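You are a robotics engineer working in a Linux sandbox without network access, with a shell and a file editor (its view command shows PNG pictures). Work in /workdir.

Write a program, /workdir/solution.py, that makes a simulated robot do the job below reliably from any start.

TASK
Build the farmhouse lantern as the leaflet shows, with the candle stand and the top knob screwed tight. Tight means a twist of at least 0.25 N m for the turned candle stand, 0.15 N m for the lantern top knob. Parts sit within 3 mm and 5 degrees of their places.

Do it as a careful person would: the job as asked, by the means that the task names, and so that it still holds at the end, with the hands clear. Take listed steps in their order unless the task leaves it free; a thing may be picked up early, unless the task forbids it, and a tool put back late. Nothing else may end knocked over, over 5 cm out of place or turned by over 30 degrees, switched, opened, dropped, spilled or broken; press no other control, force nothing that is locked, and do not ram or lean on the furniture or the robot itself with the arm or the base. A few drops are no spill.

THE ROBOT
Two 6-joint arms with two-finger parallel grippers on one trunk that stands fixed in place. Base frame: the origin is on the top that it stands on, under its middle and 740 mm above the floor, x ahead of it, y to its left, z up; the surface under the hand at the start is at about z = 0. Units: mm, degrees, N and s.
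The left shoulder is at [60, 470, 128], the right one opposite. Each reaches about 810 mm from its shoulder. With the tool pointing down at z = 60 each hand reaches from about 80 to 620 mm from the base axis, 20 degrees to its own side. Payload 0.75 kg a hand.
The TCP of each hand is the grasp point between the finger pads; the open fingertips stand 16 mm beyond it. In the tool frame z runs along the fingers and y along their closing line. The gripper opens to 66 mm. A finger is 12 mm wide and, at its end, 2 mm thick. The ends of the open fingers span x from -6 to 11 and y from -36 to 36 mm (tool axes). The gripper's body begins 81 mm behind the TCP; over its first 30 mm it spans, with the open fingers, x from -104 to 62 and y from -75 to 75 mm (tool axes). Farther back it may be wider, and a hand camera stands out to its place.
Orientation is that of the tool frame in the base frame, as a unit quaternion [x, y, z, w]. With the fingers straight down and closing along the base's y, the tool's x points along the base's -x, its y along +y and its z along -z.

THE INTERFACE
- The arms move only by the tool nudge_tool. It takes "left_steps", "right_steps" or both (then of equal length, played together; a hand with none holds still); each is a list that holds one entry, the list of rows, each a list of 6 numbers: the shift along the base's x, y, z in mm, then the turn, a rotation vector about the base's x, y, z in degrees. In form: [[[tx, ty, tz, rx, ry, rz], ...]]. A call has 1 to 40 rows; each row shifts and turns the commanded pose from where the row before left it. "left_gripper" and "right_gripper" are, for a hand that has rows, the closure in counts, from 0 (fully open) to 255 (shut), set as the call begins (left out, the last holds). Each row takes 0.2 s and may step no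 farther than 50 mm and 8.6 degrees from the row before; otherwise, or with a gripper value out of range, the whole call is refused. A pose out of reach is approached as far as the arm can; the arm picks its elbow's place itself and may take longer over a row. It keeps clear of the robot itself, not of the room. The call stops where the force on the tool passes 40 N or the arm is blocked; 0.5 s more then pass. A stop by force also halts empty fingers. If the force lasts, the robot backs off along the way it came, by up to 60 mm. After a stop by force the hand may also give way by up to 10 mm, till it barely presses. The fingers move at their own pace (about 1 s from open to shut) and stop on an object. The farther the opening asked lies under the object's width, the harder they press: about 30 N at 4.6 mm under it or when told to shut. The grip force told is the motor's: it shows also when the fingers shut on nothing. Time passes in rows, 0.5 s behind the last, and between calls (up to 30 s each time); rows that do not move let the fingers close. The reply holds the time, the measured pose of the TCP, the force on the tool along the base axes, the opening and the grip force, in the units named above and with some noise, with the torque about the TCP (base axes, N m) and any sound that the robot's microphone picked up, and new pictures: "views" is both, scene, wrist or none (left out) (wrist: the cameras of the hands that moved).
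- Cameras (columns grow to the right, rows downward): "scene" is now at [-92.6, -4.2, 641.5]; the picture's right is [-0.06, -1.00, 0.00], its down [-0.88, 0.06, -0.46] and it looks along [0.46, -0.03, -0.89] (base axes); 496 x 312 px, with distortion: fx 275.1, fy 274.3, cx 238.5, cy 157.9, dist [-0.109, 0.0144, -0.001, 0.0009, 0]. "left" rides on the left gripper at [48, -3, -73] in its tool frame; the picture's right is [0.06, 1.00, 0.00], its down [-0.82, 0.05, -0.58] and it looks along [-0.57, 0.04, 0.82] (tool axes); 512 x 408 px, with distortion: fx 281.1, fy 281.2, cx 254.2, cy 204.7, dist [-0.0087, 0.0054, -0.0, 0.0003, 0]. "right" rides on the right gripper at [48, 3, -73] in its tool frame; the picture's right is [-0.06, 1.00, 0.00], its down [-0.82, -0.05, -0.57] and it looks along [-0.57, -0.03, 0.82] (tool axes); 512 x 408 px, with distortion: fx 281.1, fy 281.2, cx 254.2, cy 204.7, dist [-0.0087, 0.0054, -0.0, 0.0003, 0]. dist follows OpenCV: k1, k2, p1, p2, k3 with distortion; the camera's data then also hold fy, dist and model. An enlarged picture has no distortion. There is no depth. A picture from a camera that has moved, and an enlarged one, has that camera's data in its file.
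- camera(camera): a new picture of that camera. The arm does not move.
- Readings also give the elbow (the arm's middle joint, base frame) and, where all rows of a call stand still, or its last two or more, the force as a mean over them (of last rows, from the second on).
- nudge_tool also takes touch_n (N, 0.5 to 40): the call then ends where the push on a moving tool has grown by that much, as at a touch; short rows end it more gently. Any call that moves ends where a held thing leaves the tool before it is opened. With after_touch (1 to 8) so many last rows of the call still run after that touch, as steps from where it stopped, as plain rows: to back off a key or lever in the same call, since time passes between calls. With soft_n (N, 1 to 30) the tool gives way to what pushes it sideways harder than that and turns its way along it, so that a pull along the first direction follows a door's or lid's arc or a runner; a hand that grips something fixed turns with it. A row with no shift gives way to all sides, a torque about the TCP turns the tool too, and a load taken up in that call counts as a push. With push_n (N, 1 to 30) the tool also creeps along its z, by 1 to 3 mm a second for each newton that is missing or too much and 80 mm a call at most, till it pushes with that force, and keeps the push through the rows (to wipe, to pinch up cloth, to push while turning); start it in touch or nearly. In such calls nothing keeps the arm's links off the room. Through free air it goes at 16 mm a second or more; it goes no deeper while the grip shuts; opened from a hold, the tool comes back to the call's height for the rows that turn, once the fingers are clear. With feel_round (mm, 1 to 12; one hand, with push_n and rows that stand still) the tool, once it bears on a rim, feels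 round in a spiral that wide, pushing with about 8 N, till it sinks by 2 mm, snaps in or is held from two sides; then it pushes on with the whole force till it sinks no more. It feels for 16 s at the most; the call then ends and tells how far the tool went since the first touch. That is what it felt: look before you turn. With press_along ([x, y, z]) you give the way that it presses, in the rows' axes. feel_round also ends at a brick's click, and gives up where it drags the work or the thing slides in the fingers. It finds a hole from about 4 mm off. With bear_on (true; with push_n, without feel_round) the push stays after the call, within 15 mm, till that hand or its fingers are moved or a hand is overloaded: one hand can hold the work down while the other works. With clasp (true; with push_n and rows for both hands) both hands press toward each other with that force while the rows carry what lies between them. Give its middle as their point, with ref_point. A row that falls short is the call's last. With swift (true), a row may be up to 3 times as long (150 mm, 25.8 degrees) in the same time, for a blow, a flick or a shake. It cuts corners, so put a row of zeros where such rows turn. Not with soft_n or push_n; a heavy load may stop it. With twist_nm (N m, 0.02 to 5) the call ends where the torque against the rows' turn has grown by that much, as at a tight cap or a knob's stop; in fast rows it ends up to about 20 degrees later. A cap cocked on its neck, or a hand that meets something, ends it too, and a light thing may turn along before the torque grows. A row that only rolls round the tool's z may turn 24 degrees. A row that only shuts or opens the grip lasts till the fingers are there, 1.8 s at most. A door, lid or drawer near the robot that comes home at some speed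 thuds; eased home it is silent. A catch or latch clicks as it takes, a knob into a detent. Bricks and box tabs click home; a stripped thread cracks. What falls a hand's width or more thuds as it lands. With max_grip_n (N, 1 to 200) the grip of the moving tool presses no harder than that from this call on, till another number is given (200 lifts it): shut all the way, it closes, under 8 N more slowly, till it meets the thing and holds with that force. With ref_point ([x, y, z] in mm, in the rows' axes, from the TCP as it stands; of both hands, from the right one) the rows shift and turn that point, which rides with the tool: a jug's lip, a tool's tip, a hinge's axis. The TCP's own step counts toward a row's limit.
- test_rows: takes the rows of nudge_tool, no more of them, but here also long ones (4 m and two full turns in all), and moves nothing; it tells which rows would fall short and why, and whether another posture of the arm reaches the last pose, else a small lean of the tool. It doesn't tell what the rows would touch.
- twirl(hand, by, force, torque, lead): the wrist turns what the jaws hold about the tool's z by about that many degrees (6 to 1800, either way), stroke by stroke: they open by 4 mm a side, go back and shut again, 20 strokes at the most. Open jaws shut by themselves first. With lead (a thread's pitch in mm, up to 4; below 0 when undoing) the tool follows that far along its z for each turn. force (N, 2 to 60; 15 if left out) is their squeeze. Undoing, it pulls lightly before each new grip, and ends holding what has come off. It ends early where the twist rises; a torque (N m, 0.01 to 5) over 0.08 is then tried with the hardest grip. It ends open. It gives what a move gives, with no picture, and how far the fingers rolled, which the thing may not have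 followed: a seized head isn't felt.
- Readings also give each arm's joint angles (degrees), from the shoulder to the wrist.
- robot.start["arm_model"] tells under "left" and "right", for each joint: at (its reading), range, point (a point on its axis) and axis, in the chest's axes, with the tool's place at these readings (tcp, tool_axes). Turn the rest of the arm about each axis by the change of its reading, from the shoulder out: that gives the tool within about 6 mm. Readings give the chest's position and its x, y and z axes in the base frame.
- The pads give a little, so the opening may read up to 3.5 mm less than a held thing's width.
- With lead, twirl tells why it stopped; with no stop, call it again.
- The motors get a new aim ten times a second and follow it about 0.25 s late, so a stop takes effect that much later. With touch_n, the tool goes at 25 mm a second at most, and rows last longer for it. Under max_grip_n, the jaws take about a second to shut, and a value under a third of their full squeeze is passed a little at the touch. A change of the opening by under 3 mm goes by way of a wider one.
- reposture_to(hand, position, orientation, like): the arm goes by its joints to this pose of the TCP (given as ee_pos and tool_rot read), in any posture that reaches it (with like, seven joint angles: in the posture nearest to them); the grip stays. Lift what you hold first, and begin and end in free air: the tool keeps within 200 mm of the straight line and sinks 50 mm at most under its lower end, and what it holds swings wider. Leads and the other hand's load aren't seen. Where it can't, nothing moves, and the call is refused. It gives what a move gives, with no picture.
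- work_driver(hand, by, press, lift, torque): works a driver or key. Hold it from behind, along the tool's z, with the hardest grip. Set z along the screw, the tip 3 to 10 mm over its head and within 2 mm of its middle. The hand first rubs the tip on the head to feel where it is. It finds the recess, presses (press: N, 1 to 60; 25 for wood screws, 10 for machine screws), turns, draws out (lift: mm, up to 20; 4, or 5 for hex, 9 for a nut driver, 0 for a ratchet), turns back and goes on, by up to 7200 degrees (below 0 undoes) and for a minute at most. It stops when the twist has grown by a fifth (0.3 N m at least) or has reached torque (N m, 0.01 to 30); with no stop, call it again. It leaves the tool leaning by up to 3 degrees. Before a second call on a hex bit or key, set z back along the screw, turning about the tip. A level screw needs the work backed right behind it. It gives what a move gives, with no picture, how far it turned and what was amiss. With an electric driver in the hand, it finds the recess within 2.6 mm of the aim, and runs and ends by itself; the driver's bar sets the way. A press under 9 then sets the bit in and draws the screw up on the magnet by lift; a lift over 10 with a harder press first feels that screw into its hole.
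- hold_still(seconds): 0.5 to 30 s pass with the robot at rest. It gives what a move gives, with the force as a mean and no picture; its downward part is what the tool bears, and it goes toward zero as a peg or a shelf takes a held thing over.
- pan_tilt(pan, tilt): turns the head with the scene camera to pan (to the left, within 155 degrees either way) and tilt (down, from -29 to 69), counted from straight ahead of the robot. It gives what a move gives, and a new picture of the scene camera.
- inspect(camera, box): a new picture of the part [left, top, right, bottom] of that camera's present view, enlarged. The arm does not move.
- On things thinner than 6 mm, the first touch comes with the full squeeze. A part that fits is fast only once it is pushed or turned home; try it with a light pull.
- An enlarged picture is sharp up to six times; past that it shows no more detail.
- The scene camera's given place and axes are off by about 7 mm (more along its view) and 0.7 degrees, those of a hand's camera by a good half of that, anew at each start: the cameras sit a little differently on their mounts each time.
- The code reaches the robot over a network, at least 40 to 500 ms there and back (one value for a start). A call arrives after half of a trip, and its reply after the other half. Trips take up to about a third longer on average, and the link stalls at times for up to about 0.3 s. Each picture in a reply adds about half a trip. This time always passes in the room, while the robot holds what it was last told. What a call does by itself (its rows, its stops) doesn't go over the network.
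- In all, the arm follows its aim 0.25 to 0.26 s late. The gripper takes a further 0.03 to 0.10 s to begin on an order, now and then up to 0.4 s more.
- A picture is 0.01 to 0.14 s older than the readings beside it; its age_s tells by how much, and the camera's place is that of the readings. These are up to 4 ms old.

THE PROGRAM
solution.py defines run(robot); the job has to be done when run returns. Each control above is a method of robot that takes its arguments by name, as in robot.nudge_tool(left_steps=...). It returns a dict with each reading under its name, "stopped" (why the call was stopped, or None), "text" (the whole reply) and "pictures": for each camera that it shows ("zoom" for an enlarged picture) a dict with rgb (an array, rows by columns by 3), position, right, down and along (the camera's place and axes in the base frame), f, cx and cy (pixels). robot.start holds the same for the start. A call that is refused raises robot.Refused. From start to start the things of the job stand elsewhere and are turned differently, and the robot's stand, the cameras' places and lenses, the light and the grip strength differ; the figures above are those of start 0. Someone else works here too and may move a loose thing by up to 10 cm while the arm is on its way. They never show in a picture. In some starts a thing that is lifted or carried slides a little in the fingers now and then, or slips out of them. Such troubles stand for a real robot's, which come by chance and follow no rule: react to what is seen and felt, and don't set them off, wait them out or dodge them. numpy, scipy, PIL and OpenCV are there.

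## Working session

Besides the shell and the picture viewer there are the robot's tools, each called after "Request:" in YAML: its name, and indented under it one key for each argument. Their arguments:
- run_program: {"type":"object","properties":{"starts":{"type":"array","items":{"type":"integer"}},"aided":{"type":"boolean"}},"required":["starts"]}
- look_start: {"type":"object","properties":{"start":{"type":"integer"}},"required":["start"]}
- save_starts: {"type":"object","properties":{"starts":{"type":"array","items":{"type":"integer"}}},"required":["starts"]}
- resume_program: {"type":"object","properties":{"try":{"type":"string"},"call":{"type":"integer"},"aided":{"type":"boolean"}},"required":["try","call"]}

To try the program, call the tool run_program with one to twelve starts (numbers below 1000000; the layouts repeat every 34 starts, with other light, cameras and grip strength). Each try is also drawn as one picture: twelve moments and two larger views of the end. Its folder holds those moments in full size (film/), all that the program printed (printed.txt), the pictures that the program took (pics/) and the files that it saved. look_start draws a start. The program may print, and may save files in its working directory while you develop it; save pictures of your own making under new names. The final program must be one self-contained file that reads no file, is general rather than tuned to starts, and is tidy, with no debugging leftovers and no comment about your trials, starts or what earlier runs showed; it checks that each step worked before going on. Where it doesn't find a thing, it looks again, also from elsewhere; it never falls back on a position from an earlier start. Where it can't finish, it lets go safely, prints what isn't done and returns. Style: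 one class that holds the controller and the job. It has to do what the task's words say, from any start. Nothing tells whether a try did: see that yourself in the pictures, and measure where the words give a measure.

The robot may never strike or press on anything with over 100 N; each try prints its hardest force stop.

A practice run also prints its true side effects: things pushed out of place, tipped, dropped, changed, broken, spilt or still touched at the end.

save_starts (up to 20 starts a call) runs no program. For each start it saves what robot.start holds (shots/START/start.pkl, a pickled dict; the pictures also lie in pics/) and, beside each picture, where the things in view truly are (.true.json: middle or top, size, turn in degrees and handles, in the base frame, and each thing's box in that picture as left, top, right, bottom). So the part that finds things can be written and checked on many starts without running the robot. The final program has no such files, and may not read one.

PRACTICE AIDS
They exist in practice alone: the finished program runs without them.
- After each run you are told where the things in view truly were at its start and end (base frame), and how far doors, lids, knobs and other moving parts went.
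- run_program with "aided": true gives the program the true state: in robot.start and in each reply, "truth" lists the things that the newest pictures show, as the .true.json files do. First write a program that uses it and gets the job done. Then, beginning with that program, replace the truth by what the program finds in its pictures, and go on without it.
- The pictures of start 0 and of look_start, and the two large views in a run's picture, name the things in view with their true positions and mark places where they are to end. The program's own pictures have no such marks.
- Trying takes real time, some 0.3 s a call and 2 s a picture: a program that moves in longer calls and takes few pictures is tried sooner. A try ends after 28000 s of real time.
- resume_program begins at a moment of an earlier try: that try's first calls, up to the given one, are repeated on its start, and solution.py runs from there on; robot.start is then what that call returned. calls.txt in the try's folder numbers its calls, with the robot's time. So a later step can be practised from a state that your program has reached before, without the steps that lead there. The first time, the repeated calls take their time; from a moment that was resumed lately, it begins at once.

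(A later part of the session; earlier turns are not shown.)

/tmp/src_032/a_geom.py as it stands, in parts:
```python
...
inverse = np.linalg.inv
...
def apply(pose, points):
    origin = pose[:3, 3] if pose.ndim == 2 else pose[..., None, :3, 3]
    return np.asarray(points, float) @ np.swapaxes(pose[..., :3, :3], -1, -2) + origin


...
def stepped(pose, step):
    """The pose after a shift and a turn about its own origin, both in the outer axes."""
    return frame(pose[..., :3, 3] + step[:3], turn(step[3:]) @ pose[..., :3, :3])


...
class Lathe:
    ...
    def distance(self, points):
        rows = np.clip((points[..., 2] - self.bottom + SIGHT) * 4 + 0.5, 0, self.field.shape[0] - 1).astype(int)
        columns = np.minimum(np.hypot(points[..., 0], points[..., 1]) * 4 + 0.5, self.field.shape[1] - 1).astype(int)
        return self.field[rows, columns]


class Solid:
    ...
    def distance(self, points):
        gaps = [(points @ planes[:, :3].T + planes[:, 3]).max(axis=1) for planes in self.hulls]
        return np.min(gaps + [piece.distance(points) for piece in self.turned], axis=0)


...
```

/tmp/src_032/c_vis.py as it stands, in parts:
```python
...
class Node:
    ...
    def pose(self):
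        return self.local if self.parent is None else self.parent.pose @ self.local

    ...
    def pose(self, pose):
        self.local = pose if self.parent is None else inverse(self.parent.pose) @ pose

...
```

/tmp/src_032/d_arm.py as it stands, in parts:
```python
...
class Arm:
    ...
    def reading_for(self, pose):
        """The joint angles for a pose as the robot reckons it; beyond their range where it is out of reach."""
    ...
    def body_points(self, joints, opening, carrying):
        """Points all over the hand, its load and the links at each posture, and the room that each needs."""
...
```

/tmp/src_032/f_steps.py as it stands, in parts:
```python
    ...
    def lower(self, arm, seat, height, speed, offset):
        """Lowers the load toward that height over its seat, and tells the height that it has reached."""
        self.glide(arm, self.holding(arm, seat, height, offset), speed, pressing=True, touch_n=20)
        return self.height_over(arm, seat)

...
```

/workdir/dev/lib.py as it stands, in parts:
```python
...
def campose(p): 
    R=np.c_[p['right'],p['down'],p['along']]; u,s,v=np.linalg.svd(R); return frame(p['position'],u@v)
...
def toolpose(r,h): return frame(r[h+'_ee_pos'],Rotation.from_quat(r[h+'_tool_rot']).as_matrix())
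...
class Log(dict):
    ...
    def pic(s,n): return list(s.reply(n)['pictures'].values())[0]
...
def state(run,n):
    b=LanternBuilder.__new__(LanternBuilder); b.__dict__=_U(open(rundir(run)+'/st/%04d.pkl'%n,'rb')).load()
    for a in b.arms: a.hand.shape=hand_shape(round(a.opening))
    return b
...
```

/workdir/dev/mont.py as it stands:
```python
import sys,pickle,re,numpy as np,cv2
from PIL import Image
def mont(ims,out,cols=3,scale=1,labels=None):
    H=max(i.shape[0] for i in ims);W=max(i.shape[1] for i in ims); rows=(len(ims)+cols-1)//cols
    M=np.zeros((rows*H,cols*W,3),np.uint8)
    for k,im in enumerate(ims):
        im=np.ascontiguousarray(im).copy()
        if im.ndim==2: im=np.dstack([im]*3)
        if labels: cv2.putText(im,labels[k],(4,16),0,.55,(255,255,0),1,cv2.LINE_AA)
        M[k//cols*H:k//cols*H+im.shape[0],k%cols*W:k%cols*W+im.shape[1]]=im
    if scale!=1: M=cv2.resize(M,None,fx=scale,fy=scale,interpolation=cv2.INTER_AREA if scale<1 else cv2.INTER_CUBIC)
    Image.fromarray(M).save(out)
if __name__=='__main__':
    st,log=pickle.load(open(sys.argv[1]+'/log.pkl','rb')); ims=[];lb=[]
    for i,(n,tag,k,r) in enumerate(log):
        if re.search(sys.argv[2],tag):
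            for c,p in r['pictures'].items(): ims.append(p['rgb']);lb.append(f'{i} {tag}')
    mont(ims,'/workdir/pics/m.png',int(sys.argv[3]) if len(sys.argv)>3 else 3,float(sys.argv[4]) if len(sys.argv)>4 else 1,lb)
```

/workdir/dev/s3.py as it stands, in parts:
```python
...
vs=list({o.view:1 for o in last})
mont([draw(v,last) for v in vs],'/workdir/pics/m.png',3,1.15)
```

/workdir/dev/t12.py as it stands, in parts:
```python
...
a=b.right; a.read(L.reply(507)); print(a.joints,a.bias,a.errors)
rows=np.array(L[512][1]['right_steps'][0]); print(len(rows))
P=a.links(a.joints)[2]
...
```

```bash
cd /workdir; cat dev/lib.py | head -120; sed -n 112,162p runs/032_start24/calls.txt | cut -c1-150; ls runs/032_start24/pics | sed -n 60,110p | tr '\n' ' '
```

```text
import os
os.environ["OMP_NUM_THREADS"]=os.environ["OPENBLAS_NUM_THREADS"]="1"
import glob,pickle,sys
exec(compile("".join(open(_f).read() for _f in sorted(glob.glob("/workdir/src/*.py"))),"/workdir/dev/all.py","exec"))
from mont import mont
np.set_printoptions(precision=2,suppress=True,linewidth=170)
def campose(p): 
    R=np.c_[p['right'],p['down'],p['along']]; u,s,v=np.linalg.svd(R); return frame(p['position'],u@v)
def load(run,start='*'):
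    return pickle.load(open(glob.glob(f'/workdir/runs/{run:03d}_start{start}/log.pkl')[0],'rb'))
def tagged(log,tag):
    return [r for n,t,k,r in log if t==tag and r['pictures']][0]
def mkview(r,cam=None):
    p=list(r['pictures'].values())[0]; return View(p,cam or Node('cam',campose(p)))
def draw(view,outs,k=1,gam=1):
    im=cv2.resize(view.rgb,None,fx=k,fy=k,interpolation=cv2.INTER_CUBIC)
    if gam!=1: im=(255*(im/255.)**gam).astype(np.uint8)
    for o in outs:
        if o.view is not view or not len(o.points): continue
        px=view.project(apply(o.body.pose,o.points))[0]
        w=o.misses(.5)[1] if o.found is not None else np.ones(len(px))
        for (u,v),ww in zip((px+.5)*k-.5,w): cv2.circle(im,(int(u*16),int(v*16)),14,(0,255,0) if ww>.3 else (255,0,0),-1,cv2.LINE_AA,4)
    return im
def shapefit(make,p0,sig,items,rounds=(1.5,1,.6,.4,.3,.3),verbose=True):
    "items: (view, body, free). Refits the shape's parameters along with the poses."
    p0=np.array(p0,float); p=p0.copy(); sig=np.broadcast_to(np.array(sig,float),p.shape); act=np.flatnonzero(sig>0)
    def edges_like(ref,shape,eye):
        def cp(a,b):
            for k in('ring','ring_angle','side','side_share','line','share'):
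                if hasattr(a,k): setattr(b,k,getattr(a,k))
            for x,y in zip(getattr(a,'turned',[]),getattr(b,'turned',[])): cp(x,y)
        cp(ref,shape); return shape.edges(eye)[0]
    for w in rounds:
        sh=make(p); alts=[make(p+np.eye(len(p))[j]*.02) for j in act]; outs=[]
        n=len(act)+6*len(items); A=np.zeros((n,n)); b=np.zeros(n)
        A[range(len(act)),range(len(act))]=1/sig[act]**2; b[:len(act)]=-(p-p0)[act]/sig[act]**2
        for i,(v,body,fr) in enumerate(items):
            body.shape=sh; o=fit([(v,body)],{body:fr},widths=(w,))[0]; o=Outline(v,body); o.search(2*w); outs.append(o)
            m,wt=o.misses(w); P,ways=o.gradients(); eye=apply(inverse(body.pose),v.camera.place); J=np.zeros((len(m),n))
            for j,a in enumerate(alts): J[:,j]=((edges_like(sh,a,eye)[o.index]-o.points)@body.pose[:3,:3].T*ways).sum(1)/.02
            s=len(act)+6*i; J[:,s:s+6]=np.c_[ways,np.radians(np.cross(P-body.place,ways))]
            wt=wt/(.15**2+(.5/o.scale)**2)*.3; A+=(J.T*wt)@J; b+=J.T@(wt*m); A[range(s,s+6),range(s,s+6)]+=1/np.array(fr,float)**2
        d=np.linalg.solve(A,b); p[act]+=d[:len(act)]
        for i,(v,body,fr) in enumerate(items): body.pose=stepped(body.pose,d[len(act)+6*i:][:6])
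    sd=np.zeros(len(p)); sd[act]=np.sqrt(np.diag(np.linalg.inv(A)))[:len(act)]
    outs=[]
    for v,body,fr in items: body.shape=make(p); outs+=fit([(v,body)],{body:fr},widths=(.35,))
    if verbose: print(p,'\n sd',sd,'\n support',[round(o.support,2) for o in outs])
    return p,outs
def undist(p):
    if 'dist' not in p: return p
    K=np.array([[p['f'],0,p['cx']],[0,p['fy'],p['cy']],[0,0,1]]); K2=K.copy(); K2[1,1]=p['f']
    q=dict(p); q['rgb']=cv2.undistort(p['rgb'],K,np.array(p['dist']),None,K2); return q
def toolpose(r,h): return frame(r[h+'_ee_pos'],Rotation.from_quat(r[h+'_tool_rot']).as_matrix())
def mount(r,h): return inverse(toolpose(r,h))@campose(r['pictures'][h])
class Lines:
    def __init__(s,sh): s.edges=sh.edges
    def hides(s,P,e): return np.zeros(len(P),bool)
def rundir(run): return glob.glob('/workdir/runs/%03d_start%s'%(int(str(run).split('_')[0]),(str(run).split('_')+['*'])[1]))[0]
class Log(dict):
    def __init__(s,run):
        s.dir=rundir(run); f=open(s.dir+'/log.pkl','rb')
        while 1:
            try: n,name,k,r=pickle.load(f)
            except EOFError: break
            s[n]=(name,k,r)
    def reply(s,n):
        r=dict(s[n][2]); r['pictures']={c:{**p,'rgb':cv2.imdecode(p['rgb'],1)} for c,p in r['pictures'].items()}; return r
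    def pic(s,n): return list(s.reply(n)['pictures'].values())[0]
class _U(pickle.Unpickler):
    def persistent_load(s,p): return globals()[p[1]] if p[0]=='c' else SHAPES.get(p[1])
def restore(run,n,k='ck'):
    b=LanternBuilder.__new__(LanternBuilder); b.__dict__=_U(open(rundir(run)+'/%s_%04d.pkl'%(k,n),'rb')).load()
    for a in b.arms: a.hand.shape=hand_shape(round(a.opening)); a.__dict__.setdefault('forearm',Node('forearm',frame([0,0,2000]),SHAPES['forearm'])); a.__dict__.setdefault('source',None)
    return b

class Fake:
    "gives the logged replies from call n on"
    def __init__(s,L,n): s.L,s.n=L,n-1
    def __getattr__(s,name):
        def f(**k):
            s.n+=1; assert s.L[s.n][0]==name,(s.n,name); return s.L.reply(s.n)
        return f
def truth(L,n,name): return [(o['centre'],o['yaw'],o['tilt']) for o in L[n][2].get('truth',[]) if name in o['name'] and 'tray' not in o['name']]
def state(run,n):
    b=LanternBuilder.__new__(LanternBuilder); b.__dict__=_U(open(rundir(run)+'/st/%04d.pkl'%n,'rb')).load()
    for a in b.arms: a.hand.shape=hand_shape(round(a.opening))
    return b
Fake.Refused=type('Refused',(Exception,),{})
def events(run,pat):
    "(call number at the end, words) of trace lines"
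    import re
    return [(int(l.split()[0]),l.split()[2:]) for l in open(rundir(run)+'/trace.txt') if re.match(r'\s*\d+\s+\d+s ',l) and re.search(pat,l)]
112 266.5 s inspect
113 266.9 s inspect
114 268.2 s inspect
115 274.5 s nudge_tool
116 277.2 s nudge_tool
117 282.0 s nudge_tool
118 282.2 s inspect
119 284.6 s nudge_tool
120 284.8 s inspect
121 287.1 s nudge_tool
122 289.3 s nudge_tool
123 292.0 s nudge_tool
124 292.1 s inspect
125 292.4 s inspect
126 301.3 s nudge_tool
127 301.4 s inspect
128 301.7 s inspect
129 305.8 s inspect
130 306.1 s inspect
131 306.4 s inspect
132 306.6 s inspect
133 310.1 s nudge_tool
134 310.2 s inspect
135 310.4 s inspect
136 310.7 s inspect
137 313.7 s nudge_tool
138 315.6 s nudge_tool
139 317.2 s nudge_tool
140 317.4 s inspect
141 317.6 s inspect
142 317.8 s inspect
143 321.4 s nudge_tool
144 323.1 s nudge_tool
145 324.7 s nudge_tool
146 326.6 s nudge_tool
147 329.7 s nudge_tool
148 329.9 s inspect
149 330.1 s inspect
150 333.5 s nudge_tool
151 333.7 s inspect
152 333.9 s inspect
153 336.7 s nudge_tool
154 338.8 s nudge_tool
155 338.9 s inspect
156 339.1 s inspect
157 339.4 s inspect
158 347.5 s nudge_tool
159 350.4 s nudge_tool
160 356.7 s nudge_tool
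161 356.9 s inspect
162 359.2 s nudge_tool
057_zoom.png 059_zoom.json 059_zoom.png 062_zoom.json 062_zoom.png 064_zoom.json 064_zoom.png 067_zoom.json 067_zoom.png 069_zoom.json 069_zoom.png 074_zoom.json 074_zoom.png 075_zoom.json 075_zoom.png 079_zoom.json 079_zoom.png 081_zoom.json 081_zoom.png 086_zoom.json 086_zoom.png 087_zoom.json 087_zoom.png 095_zoom.json 095_zoom.png 100_zoom.json 100_zoom.png 103_zoom.json 103_zoom.png 107_zoom.json 107_zoom.png 108_zoom.json 108_zoom.png 111_zoom.json 111_zoom.png 112_zoom.json 112_zoom.png 113_zoom.json 113_zoom.png 114_zoom.json 114_zoom.png 115_zoom.json 115_zoom.png 116_zoom.json 116_zoom.png 119_zoom.json 119_zoom.png 120_zoom.json 120_zoom.png 121_zoom.json 121_zoom.png 
```

```bash
cd /workdir; cat src/g_top.py; cat src/d_arm.py
```

```text
    # ------------------------------------------------------------ checking and recovering

    def clear_hands(self):
        """Sets down what a hand holds, unless that is in its guide, and takes both arms out of the way."""
        for arm in self.arms:
            body = arm.load
            if body and any(self.guided(body, seat) for seat in self.seats(body.name)):
                self.lose(body)
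                self.release(arm, body)
            elif body:
                if self.gaps(arm, arm.joints[None], arm.opening, True)[0] < 15:
                    self.retreat(arm, (PARTS[body.name].clear + 15) * UP)
                self.sight_load(arm)
                self.set_down(arm, [arm.source] * (self.ground(arm.source[:3, 3]) < FLOOR_TOP) + self.spots(body, 9))
            elif arm.away and self.gaps(arm, arm.joints[None], arm.opening)[0] < 15:
                self.grip(arm, min(arm.opening + 12, 66))
                self.retreat(arm, -40 * arm.hand.pose[:3, 2])
        for arm in self.arms:
            if arm.away:
                self.travel(arm, arm.home)

    def glimpse(self, body, spread):
        """How clearly the scene camera shows a part in the lantern, how many points of its outline, and its pose."""
        view, known = self.picture_of(self.scene, [body], 10 + 2 * spread[2]), body.local
        outlines = self.fit_anew([(view, body)], {body: spread}, tries=10, scatter=spread)
        result, body.local = (clarity(outlines), len(outlines[0].points), body.local), known
        return result

    def examine(self, body):
        """Tells from close looks with the hands' cameras whether a part is in the lantern."""
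        for arm in self.nearest_arms(body.middle):
            there = False
            for joints in varied(self.viewpoints(arm, body.middle, (15, 30, 45), (body.size + 130, body.size + 170)), 2):
                arm.bias = np.zeros(6)
                self.travel(arm, joints, 66)
                if there := self.shows(arm, body):
                    break
            self.travel(arm, arm.home)
            if there:
                return True
        return False

    def review(self):
        """Checks that the parts which could have come out of the lantern again are still in their places."""
        self.look_at_floor()
        for body in self.built[:0:-1]:
            if self.part(KEEPERS[body.name]) or self.glimpse(body, [0.7, 0.7, 1, 0.7, 0.7, 0.7])[0] > 0.11:
                continue
            if not self.examine(body):
                self.lose(body)

    def search_seats(self, name):
        """Looks whether a part that was lost near the lantern has come to rest in its guide."""
        for seat in self.seats(name):
            if self.missing(name) and np.linalg.norm((self.lost.get(name, UP) - self.floor.place)[:2]) < 110:
                body = Node(name, seat.pose, SHAPES[name])
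                self.install(body, seat)
                clear, count, body.local = self.glimpse(body, [0.7, 0.7, PARTS[name].entry / 3, 1, 1, 1])
                if (clear < 0.02 and count > 100) or not self.examine(body):
                    self.forget(body)
                elif not self.seated(body, seat):
                    self.forget(body)
                    body.attach(None)
                    self.loose.append(body)

    def recover(self):
        """After a mishap: frees the hands, and finds out anew where everything is."""
        self.clear_hands()
        self.review()
        self.search_seats(self.undone()[0])
        self.resurvey()
        self.scout()

    # ------------------------------------------------------------ the job as a whole

    def undone(self):
        """The steps of the leaflet that are still to do, in their order."""
        done = collections.Counter(body.name for body in self.built if body.name not in SCREWS or body in self.tight)
        return [name for index, name in enumerate(STEPS) if done[name] < STEPS[:index + 1].count(name)]

    def work_on(self, name):
        """Takes a step of the leaflet, or prepares it."""
        if name in SCREWS and self.part(name):
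            return self.screw(self.part(name))
        bodies = [body for body in self.loose if body.name == name]
        if not bodies:
            raise Mishap(f"the {name} was not found")
        bodies.sort(key=lambda body: np.linalg.norm(body.middle - self.floor.place))
        costs = np.array([min(self.pick_costs(arm, body).min() for arm in self.arms) for body in bodies])
        body = bodies[np.argmax(costs <= costs.min() + 2)]
        if on_edge(body):
            return self.lay_flat(body)
        self.look_at_floor()
        cost, angle = self.best_turn(body) if name == "rib" else (np.inf, 0)
        if angle and cost < AWKWARD + 4:
            return self.turn_floor(angle)
        carry = self.best_carry(body, self.seats(name))
        cost, arm, grasp, pose = self.best_relay(body) if carry[0] > AWKWARD else carry
        if cost + 4 < carry[0]:
            self.pick(arm, body, grasp)
            self.lift(arm)
            return self.set_down(arm, [pose])
        cost, arm, grasp, seat = carry
        if arm is None:
            self.doubt(body)
            raise Mishap(f"no hand can take the {name} to its place")
        self.pick(arm, body, grasp)
        return self.put(arm, seat)

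    def assemble(self):
        """Works through the leaflet. A step that goes wrong is tried again, in another way where there is one."""
        rounds, mishap = collections.Counter(), None
        while steps := self.undone():
            rounds[len(steps)] += 1
            if rounds[len(steps)] > 12:
                raise mishap or Mishap(f"no headway is made with the {steps[0]}")
            try:
                if mishap:
                    self.recover()
                    mishap = None
                for name in self.undone()[:1]:
                    self.work_on(name)
                if len(self.undone()) < len(steps):
                    self.setbacks, self.ghosts = [], []
                if not self.undone():
                    self.clear_hands()
                    self.review()
            except Mishap as trouble:
                mishap = trouble
                self.setbacks += [arm.hand.pose for arm in self.arms if arm.away]

    def prepare(self):
        """Surveys the table and calibrates the cameras and the arms; where that fails, with the head turned otherwise."""
        for pan, tilt in ((0, 58), (6, 54), (-6, 62)):
            try:
                self.survey(pan, tilt)
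                self.calibrate_cameras()
                self.calibrate_arms()
                return self.scout()
            except Mishap as trouble:
                mishap = trouble
                self.clear_hands()
        raise mishap

    def build(self):
        try:
            self.prepare()
            self.assemble()
        except Mishap as mishap:
            print(f"Giving up: {mishap}. Not done: {', '.join(self.undone())}.")
        with contextlib.suppress(Mishap):
            self.clear_hands()


def run(robot):
    LanternBuilder(robot).build()

# ---------------------------------------------------------------- the arms

def camera_pose(picture):
    left, _, right = np.linalg.svd(np.c_[picture["right"], picture["down"], picture["along"]])
    return frame(picture["position"], left @ right)


def tool(heading, tilt, roll=0.0):
    """The tool's axes when its fingers lean from straight down toward the heading."""
    return rot_z(heading) @ rot_y(180 - np.asarray(tilt)) @ rot_z(roll)


def backed(pose, distance):
    return pose @ frame([0, 0, -distance])


def varied(postures, count):
    """Some of the postures, as unlike each other as may be, in an order with short ways between them."""
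    chosen = list(postures[:1])
    while len(chosen) < min(count, len(postures)):
        unlike = np.linalg.norm((postures[:, None] - chosen) * [2, 2, 2, 1, 1, 0.4], axis=2).min(axis=1)
        chosen.append(postures[unlike.argmax()])
    for index in range(1, len(chosen)):
        chosen[index:] = sorted(chosen[index:], key=lambda posture: np.abs(posture - chosen[index - 1]).max())
    return chosen


class Arm:
    """The kinematics of one arm, with what has been learnt of its errors, and its latest readings."""

    UPPER, FOREARM, WRIST = np.array([60.0, 0, 300]), 300.0, 199.7
    LOW, HIGH = np.array([-168, -95, 28, -165, 12, -168]), np.array([168, 62, 168, 165, 121, 168])
    PLAY = np.array([0.1, 0.65, 0.36, 0.1, 0.12, 0.05])  # how far a joint's aim has to lead it against friction
    STIFFNESS = np.array([43, 265, 227, 10.4, 37, 10.4])  # of the joints, in N m per radian
    # the errors: six of the joints, then the hand's on the wrist, then the arm's place in the scene camera's world
    ERRORS = np.r_[np.zeros(8), 2.0, np.zeros(6)]
    ERROR_SPREAD = np.array([1, 1, 1.2, 2.5, 2, 2.5, 1, 1, 1, 0.3, 0.3, 0.01, 8, 8, 1])

    def __init__(self, name, start):
        side = 1 if name == "left" else -1
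        self.name, self.side, self.shoulder = name, side, np.array([60.0, 470 * side, 128])
        self.errors, self.bias = self.ERRORS.copy(), np.zeros(6)
        self.hand, self.forearm = Node(name, np.eye(4)), Node("forearm", np.eye(4), SHAPES["forearm"])
        self.zone = Node("zone", frame(self.shoulder * [1, 1, 0]), SHAPES["zone"])
        self.load = self.source = None  # what the hand holds, and the pose from which it took that up
        self.read(start)
        self.aim = self.joints
        self.lens = start["pictures"][name]
        self.camera = Node(name, inverse(self.links(self.joints)[2]) @ camera_pose(self.lens), parent=self.hand)
        self.home = self.reading_for(frame([230, 520 * side, 330], tool(0, 10)))

    @property
    def away(self):
        return np.abs(self.joints - self.home).max() > 10

    def read(self, reply):
        joints = np.delete(reply[f"{self.name}_joint angles"], 2) * [-self.side, 1, 1, -self.side, 1, -self.side]
        places = self.links(joints + np.vstack([np.zeros(6), np.eye(6) * 0.01]))[2][:, :3, 3]
        slopes = (places[1:] - places[0]) / 0.01
        self.joints = joints + slopes @ np.linalg.solve(slopes.T @ slopes + np.eye(3) * 2,
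                                                        reply[f"{self.name}_ee_pos"] - places[0])
        self.opening, self.squeeze = reply[f"{self.name}_grip_width"], reply[f"{self.name}_gripper_force"]
        self.force, self.torque = (np.array(reply[f"{self.name}_{key}"]) for key in ("contact_force", "torque"))
        self.hand.pose, self.hand.shape = self.pose_at(self.joints), hand_shape(round(self.opening))
        waist, shoulder, elbow = (self.joints + self.errors[:6])[:3]
        self.forearm.pose = frame(self.links(self.joints + self.errors[:6])[0] + self.errors[12:],
                                  rot_z(waist) @ rot_y(shoulder + elbow - 90))

    def links(self, joints):
        """The elbow, the wrist and the tool's pose as the robot reckons them."""
        waist, shoulder, elbow, twist, bend, roll = np.moveaxis(joints, -1, 0)
        upper = rot_z(waist) @ rot_y(shoulder)
        fore = upper @ rot_y(elbow - 90)
        axes = fore @ rot_x(twist) @ rot_y(bend) @ rot_x(roll) @ rot_y(90)
        middle = self.shoulder + upper @ self.UPPER
        wrist = middle + self.FOREARM * fore[..., 0]
        return middle, wrist, frame(wrist + self.WRIST * axes[..., 2], axes)

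    def reading_for(self, pose):
        """The joint angles for a pose as the robot reckons it; beyond their range where it is out of reach."""
        x, y, z = np.moveaxis(pose[..., :3, 3] - self.WRIST * pose[..., :3, 2] - self.shoulder, -1, 0)
        upper, radial = np.linalg.norm(self.UPPER), np.hypot(x, y)
        span = np.where(radial > 100, np.minimum(np.hypot(radial, z), upper + self.FOREARM - 1), np.nan)
        crook = np.arctan2(self.UPPER[0], self.UPPER[2])
        shoulder = np.arctan2(radial, z) - crook - np.arccos((upper ** 2 + span ** 2 - self.FOREARM ** 2) / (2 * upper * span))
        elbow = np.pi + crook - np.arccos((upper ** 2 + self.FOREARM ** 2 - span ** 2) / (2 * upper * self.FOREARM))
        waist, shoulder, elbow = np.degrees([np.arctan2(y, x), shoulder, elbow])
        rest = rot_y(90 - shoulder - elbow) @ rot_z(-waist) @ pose[..., :3, :3] @ rot_y(-90)
        twist, bend, roll = np.degrees([np.arctan2(rest[..., 1, 0], -rest[..., 2, 0]),
                                        np.arccos(np.clip(rest[..., 0, 0], -1, 1)),
                                        np.arctan2(rest[..., 0, 1], rest[..., 0, 2])])
        return np.stack([waist, shoulder, elbow, twist, bend, roll], axis=-1)

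    def pose_at(self, joints):
        """Where the hand truly is at these readings."""
        pose = self.links(joints + self.errors[:6])[2] @ stepped(np.eye(4), self.errors[6:12])
        return stepped(shifted(pose, self.errors[12:]), self.bias)

    def joints_for(self, pose):
        """The readings at which the hand truly has the pose."""
        pose = shifted(stepped(pose, -self.bias), -self.errors[12:]) @ inverse(stepped(np.eye(4), self.errors[6:12]))
        return self.reading_for(pose) - self.errors[:6]

    def strain(self, joints):
        """How awkward postures are: 0 at ease, infinite where the arm cannot take them."""
        _, _, elbow, twist, bend, roll = np.moveaxis(joints, -1, 0)
        excess = np.maximum([(70 - elbow) / 17, (35 - bend) / 12, (bend - 100) / 12, (np.abs(twist) - 45) / 60,
                             (np.abs(roll) - 90) / 50], 0)
        within = ((joints > self.LOW) & (joints < self.HIGH)).all(axis=-1)
        return np.where(within, (excess ** 2).sum(axis=0), np.inf)

    def bearing(self, path, weight):
        """The aims at which the hand presses down with that force at each posture of a path."""
        heights = self.links(path[:, None] + np.vstack([np.zeros(6), np.eye(6) * 0.01]))[2][..., 2, 3]
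        levers = np.degrees((heights[:, 1:] - heights[:, :1]) / 0.01) / 1000
        return path - np.degrees(weight * levers / self.STIFFNESS)

    def rows(self, path):
        """The rows that lead the joints along a path, ahead of their friction, and then leave them at rest."""
        lead, last, aims = np.zeros(6), self.aim, [self.aim]
        for joints in path:
            lead = np.clip(lead + 4 * (joints - last), -self.PLAY, self.PLAY)
            aims.append(joints + lead * (len(aims) > 1))
            last = joints
        poses = self.links(np.array(aims + [aims[-1], aims[-1], last]))[2]
        return np.array([step_between(start, end) for start, end in zip(poses, poses[1:])])

    def paced(self, corners, speed):
        """Postures, one for each row, along straight lines between corners; the arm starts and stops softly."""
        fine = np.vstack([np.linspace(a, b, 12, endpoint=False) for a, b in zip(corners, corners[1:])] + [corners[-1]])
        poses = self.links(fine)[2]
        steps = np.array([step_between(a, b) for a, b in zip(poses, poses[1:])])
        lengths = np.max([np.linalg.norm(steps[:, :3], axis=1) / 32, np.linalg.norm(steps[:, 3:], axis=1) / 5.8,
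                          np.abs(np.diff(fine, axis=0)).max(axis=1) / 8], axis=0)
        along = np.r_[0, np.cumsum(lengths + 1e-9)] / speed
        count = int(along[-1] + 2.5)
        pace = np.minimum(np.minimum(np.arange(count) + 0.5, np.arange(count)[::-1] + 0.3) / 2, 1)
        marks = np.cumsum(pace) / pace.sum() * along[-1]
        return np.stack([np.interp(marks, along, column) for column in fine.T], axis=1)

    def line(self, start, end):
        """Postures on the straight way between two poses of the hand."""
        step = step_between(start, end)
        count = int(max(np.linalg.norm(step[:3]) / 15, np.linalg.norm(step[3:]) / 5)) + 2
        return self.joints_for(np.array([stepped(start, step * share) for share in np.linspace(0, 1, count)]))

    def body_points(self, joints, opening, carrying):
        """Points all over the hand, its load and the links at each posture, and the room that each needs."""
        hand = hand_shape(round(opening)).cloud
        spare = [np.clip((8 - hand[:, 2]) * 0.06, 0, 5)]
        if carrying and self.load:
            hand = np.vstack([hand, apply(self.load.local, self.load.shape.cloud)])
            spare.append(np.zeros(len(self.load.shape.cloud)))
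        elbow, wrist, _ = self.links(joints)
        shares = np.linspace(0, 1, 11)[:, None]
        links = [elbow[:, None] + shares * (end - elbow)[:, None] for end in (wrist, (elbow + self.shoulder) / 2)]
        return np.hstack([apply(self.pose_at(joints), hand)] + links), np.concatenate(spare + [np.full(22, 30.0)])
```

```bash
cd /workdir; cat > dev/q1.py <<'E'
from lib import *
L=Log('032_24')
ims=[]
for n in (114,118,125,128,129,132,136,157,168):
    p=L.pic(n); im=p['rgb'].copy()
    P=campose(p); q=apply(inverse(P),np.array([[415.,-42,0],[415,-42,57],[533,-80,16]]))
    px=q[:,:2]/q[:,2:]*p['f']+[p['cx'],p['cy']]
    for u,v in px: cv2.circle(im,(int(u),int(v)),4,(255,0,0),1)
    cv2.putText(im,str(n),(5,20),0,.7,(255,255,0),2)
    ims.append(cv2.resize(im,(420,300)))
im=np.vstack([np.hstack(ims[i:i+3]) for i in (0,3,6)])
cv2.imwrite('/workdir/pics/m.png',im[...,::-1])
b=state('032_24',117)
vot=[x for x in b.loose if x.name=='votive'][0]
print(vot.pose[:3,3])
for n in range(115,161):
    name,k,r=L[n]
    if name!='nudge_tool': continue
    print(n,[ (h,np.round(r[h+'_ee_pos'])) for h in('left','right') if h+'_steps' in k], np.round(r['right_contact_force']), [l for l in r['text'].split('\n') if 'sound' in l.lower() or 'thud' in l.lower()])
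E
cd dev && python3 q1.py
```

```text
[415.06 -41.59   0.  ]
115 [('left', array([231., 518., 340.]))] [ 0.  1. -0.] []
116 [('right', array([ 231., -517.,  342.]))] [-1.  0.  0.] []
117 [('right', array([ 423., -215.,  110.]))] [ 1. -0. -0.] []
119 [('right', array([ 431., -186.,   83.]))] [ 0. -1. -0.] []
121 [('right', array([ 435., -170.,   66.]))] [-1. -0. -1.] []
122 [('right', array([ 435., -171.,   66.]))] [-0. -0.  0.] []
123 [('right', array([ 435., -171.,  131.]))] [-1. -1. -2.] []
126 [('right', array([380.,  90., 124.]))] [-1. -3. -2.] []
133 [('right', array([378.,  89., 104.]))] [ 1.  1. -1.] []
137 [('right', array([379.,  90., 104.]))] [-4. -7. -1.] []
138 [('right', array([379.,  90., 102.]))] [-4. -4. -1.] []
139 [('right', array([380.,  91., 101.]))] [ 2.  1. -0.] []
143 [('right', array([380.,  90., 100.]))] [ 0. -0.  0.] []
144 [('right', array([379.,  88.,  97.]))] [-4. -6. -2.] []
145 [('right', array([380.,  91., 100.]))] [3. 4. 1.] []
146 [('right', array([379.,  90.,  98.]))] [-1. -1.  2.] []
147 [('right', array([378.,  90.,  91.]))] [-6. -9.  2.] []
150 [('right', array([379.,  91.,  91.]))] [-4. -5.  3.] []
153 [('right', array([380.,  91.,  92.]))] [2. 4. 1.] []
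154 [('right', array([367.,  68., 114.]))] [4. 6. 0.] []
158 [('right', array([ 229., -518.,  350.]))] [-1.  0.  0.] []
159 [('left', array([232., 518., 341.]))] [-1. -0.  0.] []
160 [('left', array([374., 108., 118.]))] [-0.  1.  0.] []
```

View /workdir/pics/m.png

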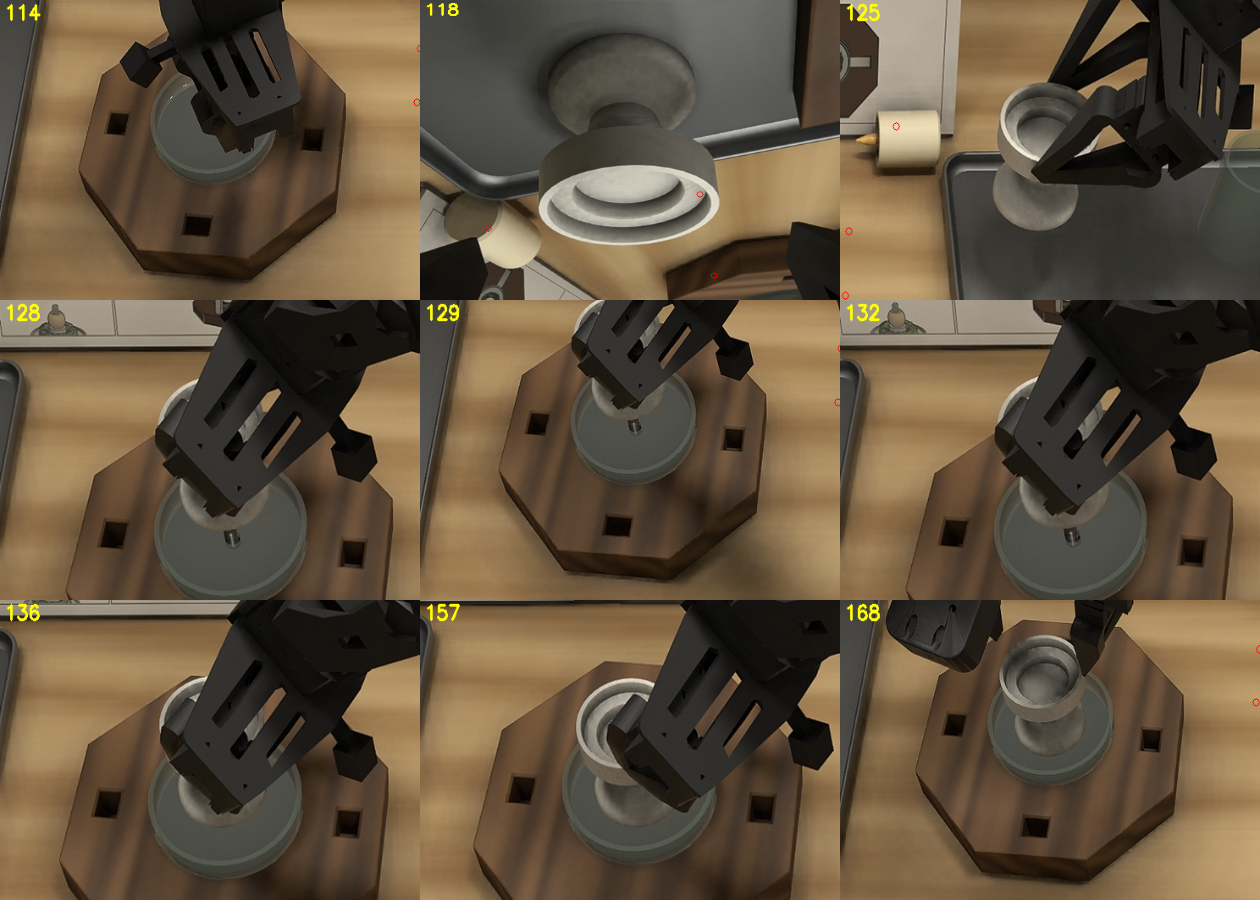

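```bash
cd /workdir; python3 - <<'E'
import cv2,numpy as np
ims=[cv2.imread(f'runs/032_start24/film/{n}.png') for n in ('01_80s','02_133s','03_224s','04_357s')]
print(ims[0].shape)
h,w=ims[0].shape[:2]
ims=[cv2.resize(i[int(h*.15):int(h*.75),int(w*.3):int(w*.8)],(600,450),interpolation=cv2.INTER_CUBIC) for i in ims]
cv2.imwrite('pics/m.png',np.vstack([np.hstack(ims[:2]),np.hstack(ims[2:])]))
E
sed -n 14,62p runs/032_start24/trace.txt | cut -c1-170 | grep -vE 'solve|^ +$'
```

```text
(400, 640, 3)
  14     6s survey 0 58 ->  [14 calls 22.5s] rib[384. 328.  12.]/90 rib[375. 375.  12.]/90 rib[383. 422.  12.]/90 rib[375. 470.  12.]/90 stan[ 439. -157.   31.]/0 roof[ 1
  20    36s calibrate_cameras ->  [6 calls 0.5s] 
  22    44s travel left [-47.7  14.1  87.3   0.   78.6   0.8] 66 ->  [2 calls 0.1s] [-47.5  14.6  87.9   0.2  78.2   0.8]
  23    44s sight_floor left -> [348.3 161.4 137.6] [1 calls 0.2s] (array([ 1.5,  3.5,  1.2, -1.2, -0.4, -1. ]), 'l:flo 0.88/321')
  24    49s travel left [-89.4  39.6  69.5  48.2 112.2 -12.7] 66 ->  [1 calls 0.0s] [-89.5  39.4  69.7  48.4 111.8 -11.5]
  25    49s sight_floor left -> [204.   65.2 128.1] [1 calls 0.2s] (array([-0.9, -0.6, -1.2,  0.3,  0.2,  0. ]), 'l:flo 0.87/446')
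  26    54s travel left [-46.8 -25.7 137.6  -1.3  38.1   2.4] 66 ->  [1 calls 0.0s] [-47.1 -26.7 137.2  -1.3  39.3   1. ]
  27    54s sight_floor left -> [264.5 251.7 147. ] [1 calls 0.2s] (array([ 0.6,  1.2,  0.4,  0. ,  0.2, -0.2]), 'l:flo 0.86/415')
  28    60s travel left [ -0.1  10.9 120.3 -59.1  83.4  18.6] 66 ->  [1 calls 0.1s] [ -0.4  11.  120.5 -59.1  82.7  17.7]
  29    60s sight_floor left -> [354.5 304.3 118.4] [1 calls 0.3s] (array([ 0.8,  0.4,  0.7, -0.2, -0. ,  0.1]), 'l:flo 0.79/445')
  31    73s travel left [-96.8  10.  121.6  74.3  65.4 119.5] 66 ->  [2 calls 0.5s] [-96.3  10.5 121.1  73.4  66.  122. ]
  32    73s sight_floor left -> [194.4  93.7 117.3] [1 calls 0.1s] (array([-0.3,  0.5,  0.1,  0.1, -0.2,  0.1]), 'l:flo 0.78/445')
  33    80s travel left [-83.3 -20.1 153.8  86.2  52.4 -11. ] 66 ->  [1 calls 0.0s] [-84.1 -20.3 152.7  83.6  53.9  -8.9]
  34    80s sight_floor left -> [244.2 245.  132.9] [1 calls 0.2s] (array([-0. ,  1.2, -0.3,  0.1,  0.2, -0.1]), 'l:flo 0.84/444')
  36    95s travel left [ -16.5  -22.3  155.5 -108.8   31.6 -116.3] 66 ->  [2 calls 0.2s] [ -17.   -21.6  155.3 -108.3   31.3 -117.5]
  37    95s sight_floor left -> [328.  294.3 126.6] [1 calls 0.3s] (array([ 0.5, -0.4,  0.6, -0.2, -0. , -0. ]), 'l:flo 0.80/445')
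  39   105s travel left [ 20.3 -36.4 102.5  -3.6 104.5  19.1] ->  [2 calls 0.0s] [ 17.9 -35.3 100.5  -1.7 106.1  17.2]
  40   105s look_at_floor -> 0.19 [1 calls 0.1s] [377.1 112.3] 85.1 s:flo 0.92/485
  42   114s travel right [60.6 23.7 67.3  0.2 74.  -0.9] 66 ->  [2 calls 0.0s] [60.5 24.5 67.7 -0.1 73.7 -0.7]
  43   114s sight_floor right -> [320.8   6.7 172.3] [1 calls 0.2s] (array([ 2.1, 12.7,  3.7,  1.8, -3.1, -0.1]), 'r:flo 0.90/392')
  44   120s travel right [ 68.1  19.3 100.6 -16.2  19.   90.6] 66 ->  [1 calls 0.1s] [ 68.8  19.5 100.5 -21.2  20.6  95.8]
  45   120s sight_floor right -> [271.6  50.1  97.1] [1 calls 0.2s] (array([-1.4, -0.1, -0.4, -0.1, -0.2, -0.2]), 'r:flo 0.82/388')
  46   124s travel right [ 87.2  30.   74.6 -41.9  57.2 144.1] 66 ->  [1 calls 0.0s] [ 87.6  30.4  73.9 -42.5  58.1 143.8]
  47   124s sight_floor right -> [187.7 111.4 140.2] [1 calls 0.2s] (array([ 0.5,  1. , -0.2,  0. , -0.2, -0.2]), 'r:flo 0.84/439')
  48   133s travel right [ 77.9   8.9 121.5 -95.5  38.7   6.6] 66 ->  [1 calls 0.0s] [ 78.    8.7 119.6 -89.4  39.    0.7]
  49   133s sight_floor right -> [263.  -23.  132.3] [1 calls 0.2s] (array([-1.3,  0.2, -0.5, -0.5, -0.2, -0.3]), 'r:flo 0.87/446')
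  50   138s travel right [  48.2    9.3  106.    22.7   25.3 -100.9] 66 ->  [1 calls 0.1s] [ 48.4   9.8 105.9  22.2  25.8 -99.7]
  51   138s sight_floor right -> [372.  -52.9 138.4] [1 calls 0.2s] (array([-1.4,  0.4,  0.8,  0. , -0.2, -0.2]), 'r:flo 0.80/408')
  52   142s travel right [  35.3   31.5   71.2   41.2   58.9 -142.9] 66 ->  [1 calls 0.0s] [  34.9   31.7   71.1   42.3   59.4 -143.1]
  53   142s sight_floor right -> [464.6 -35.6 136.2] [1 calls 0.2s] (array([-0.7, -0.8,  0.2, -0.2, -0.1, -0.4]), 'r:flo 0.80/419')
  54   150s travel right [  79.3   30.8   81.2  -53.5   41.9 -158.3] 66 ->  [1 calls 0.1s] [  78.7   30.5   80.6  -49.3   42.1 -163.7]
  55   150s sight_floor right -> [263.2 111.  117.4] [1 calls 0.2s] (array([-0.5,  0.9, -0.7, -0.2, -0.4, -0.2]), 'r:flo 0.90/400')
  57   162s travel right [-20.3 -36.4 102.5   3.6 104.5 -19.1] ->  [2 calls 0.0s] [-19.  -34.5  98.4   3.6 108.5 -16.9]
  58   162s look_at_floor -> 0.03 [1 calls 0.1s] [377.2 112.2] 85.1 s:flo 0.91/485
  58   162s scout ->  [0 calls 0.0s] rib[384. 328.  12.]/90 rib[375. 375.  12.]/90 rib[383. 422.  12.]/90 rib[375. 470.  12.]/90 stan[ 439. -157.   31.]/0 roof[ 118. -130
  59   162s look_at_floor -> 0.04 [1 calls 0.1s] [377.2 112.2] 85.1 s:flo 0.92/485
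  59   162s best_carry dish (dish) -> (9.63,right,[ 31.4 -31.6  21.6],dish) [0 calls 0.4s] 
  59   162s best_relay dish -> (1.03,right,[-42.1  14.9  21. ],[280. -30.   0.]) [0 calls 5.5s] 
  61   176s travel right [  8.4  -0.7 117.9   2.1  65.8 -62. ] 21 ->  [2 calls 0.1s] [  8.1   0.3 117.8   2.3  66.1 -62.6]
  62   176s sight_part right dish 20 -> . [1 calls 0.3s] moved [ 1.5 -1.2 -0.9  0.3  0.1 -0. ] r:dis 0.85/266 like 0.32
  63   179s settle right [ 380.  -412.6   44.2] 2.50 ->  [1 calls 0.0s] [-1.   0.4  0.4  0.2 -0.1  0.2]
  64   179s sight_part right dish 4 (.) -> . [1 calls 0.3s] moved [-0.1 -0.1  0.1  0.3  0.1  0. ] r:dis 0.87/263 like 0.31
  65   181s settle right [ 379.9 -412.7   20.4] 1.50 ->  [1 calls 0.0s] [-1.2 -0.3  0.2  0.1  0.  -0.1]
  66   183s grip right 0 ->  [1 calls 0.0s] (3.7, 33.5)
  66   183s pick right dish [-42.1  14.9  21. ] ->  [7 calls 1.0s] 
  69   185s sight_load right -> False [2 calls 2.4s] moved [-1.4  0.5 -0.2 -0.2  0.  -0. ] r:dis 0.88/196 s:dis 0.81/100 w 3.7
  70   194s travel right [67.  30.1 80.4  2.3 72.6 -8.4] ->  [1 calls 0.2s] [67.2 30.  80.6  1.  72.7 -7.6]
  72   198s settle right [238.6 -14.6  33.4] 3 ->  [2 calls 0.0s] [ 1.6 -2.1 -1.8 -0.   0.2 -0.2]
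  74   201s grip right 13 ->  [1 calls 0.0s] (13.6, 0.0)
```

View /workdir/pics/m.png

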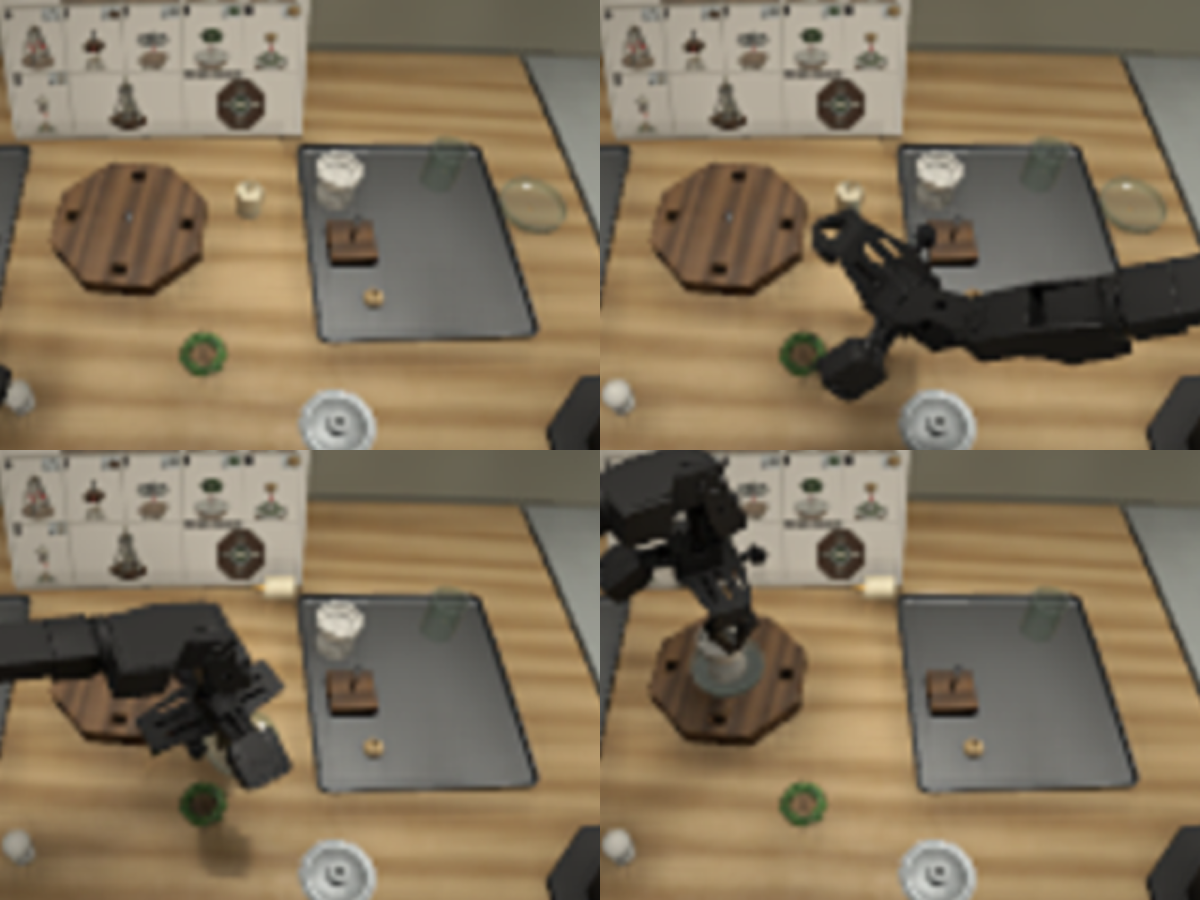

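```bash
cd /workdir; cat > dev/q1.py <<'E'
from lib import *
L=Log('032_24')
ims=[]
for n in (47,49,51,53,55,58,59,69,76):
    p=L.pic(n); im=p['rgb'].copy()
    P=campose(p); q=apply(inverse(P),np.array([[415.,-42,0],[415,-42,57],[533,-80,16]]))
    px=q[:,:2]/q[:,2:]*p['f']+[p['cx'],p['cy']]
    for u,v in px: cv2.circle(im,(int(u),int(v)),4,(255,0,0),1)
    cv2.putText(im,str(n),(5,20),0,.7,(255,255,0),2)
    ims.append(cv2.resize(im,(420,300)))
im=np.vstack([np.hstack(ims[i:i+3]) for i in (0,3,6)])
cv2.imwrite('/workdir/pics/m.png',im[...,::-1])
b=state('032_24',61)
vot=[x for x in b.loose if x.name=='votive'][0]
arm=b.right
print(arm.errors)
for n in range(41,78):
    name,k,r=L[n]
    if name!='nudge_tool' or 'right_steps' not in k: continue
    prev=L[n-1][2]
    P=toolpose(prev,'right'); out=[]
    for row in k['right_steps'][0]:
        P=stepped(P,np.array(row)); j=arm.reading_for(P)
        pts,spare=arm.body_points(j[None],66,False)
        d=vot.shape.distance(apply(inverse(vot.pose),pts[0]))
        out.append((d.min(),pts[0][:,2].min(),j[4]))
    out=np.array(out)
    print(n,len(out),'gap %.0f low %.0f bend %.0f'%tuple(out.min(axis=0)),np.round(r['right_ee_pos']),[l for l in r['text'].split('\n') if 'sound' in l.lower() or 'thud' in l.lower()])
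E
cd dev && python3 q1.py
```

```text
[ 1.06  0.31 -0.49 -2.21 -2.8   1.39 -0.31  0.22  1.56 -0.08 -0.11  0.   -2.34  5.44  0.21]Traceback (most recent call last):
  File "/workdir/dev/q1.py", line 21, in <module>
    P=toolpose(prev,'right'); out=[]
  File "/workdir/dev/lib.py", line 54, in toolpose
    def toolpose(r,h): return frame(r[h+'_ee_pos'],Rotation.from_quat(r[h+'_tool_rot']).as_matrix())
                                    ~^^^^^^^^^^^^^
KeyError: 'right_ee_pos'
```

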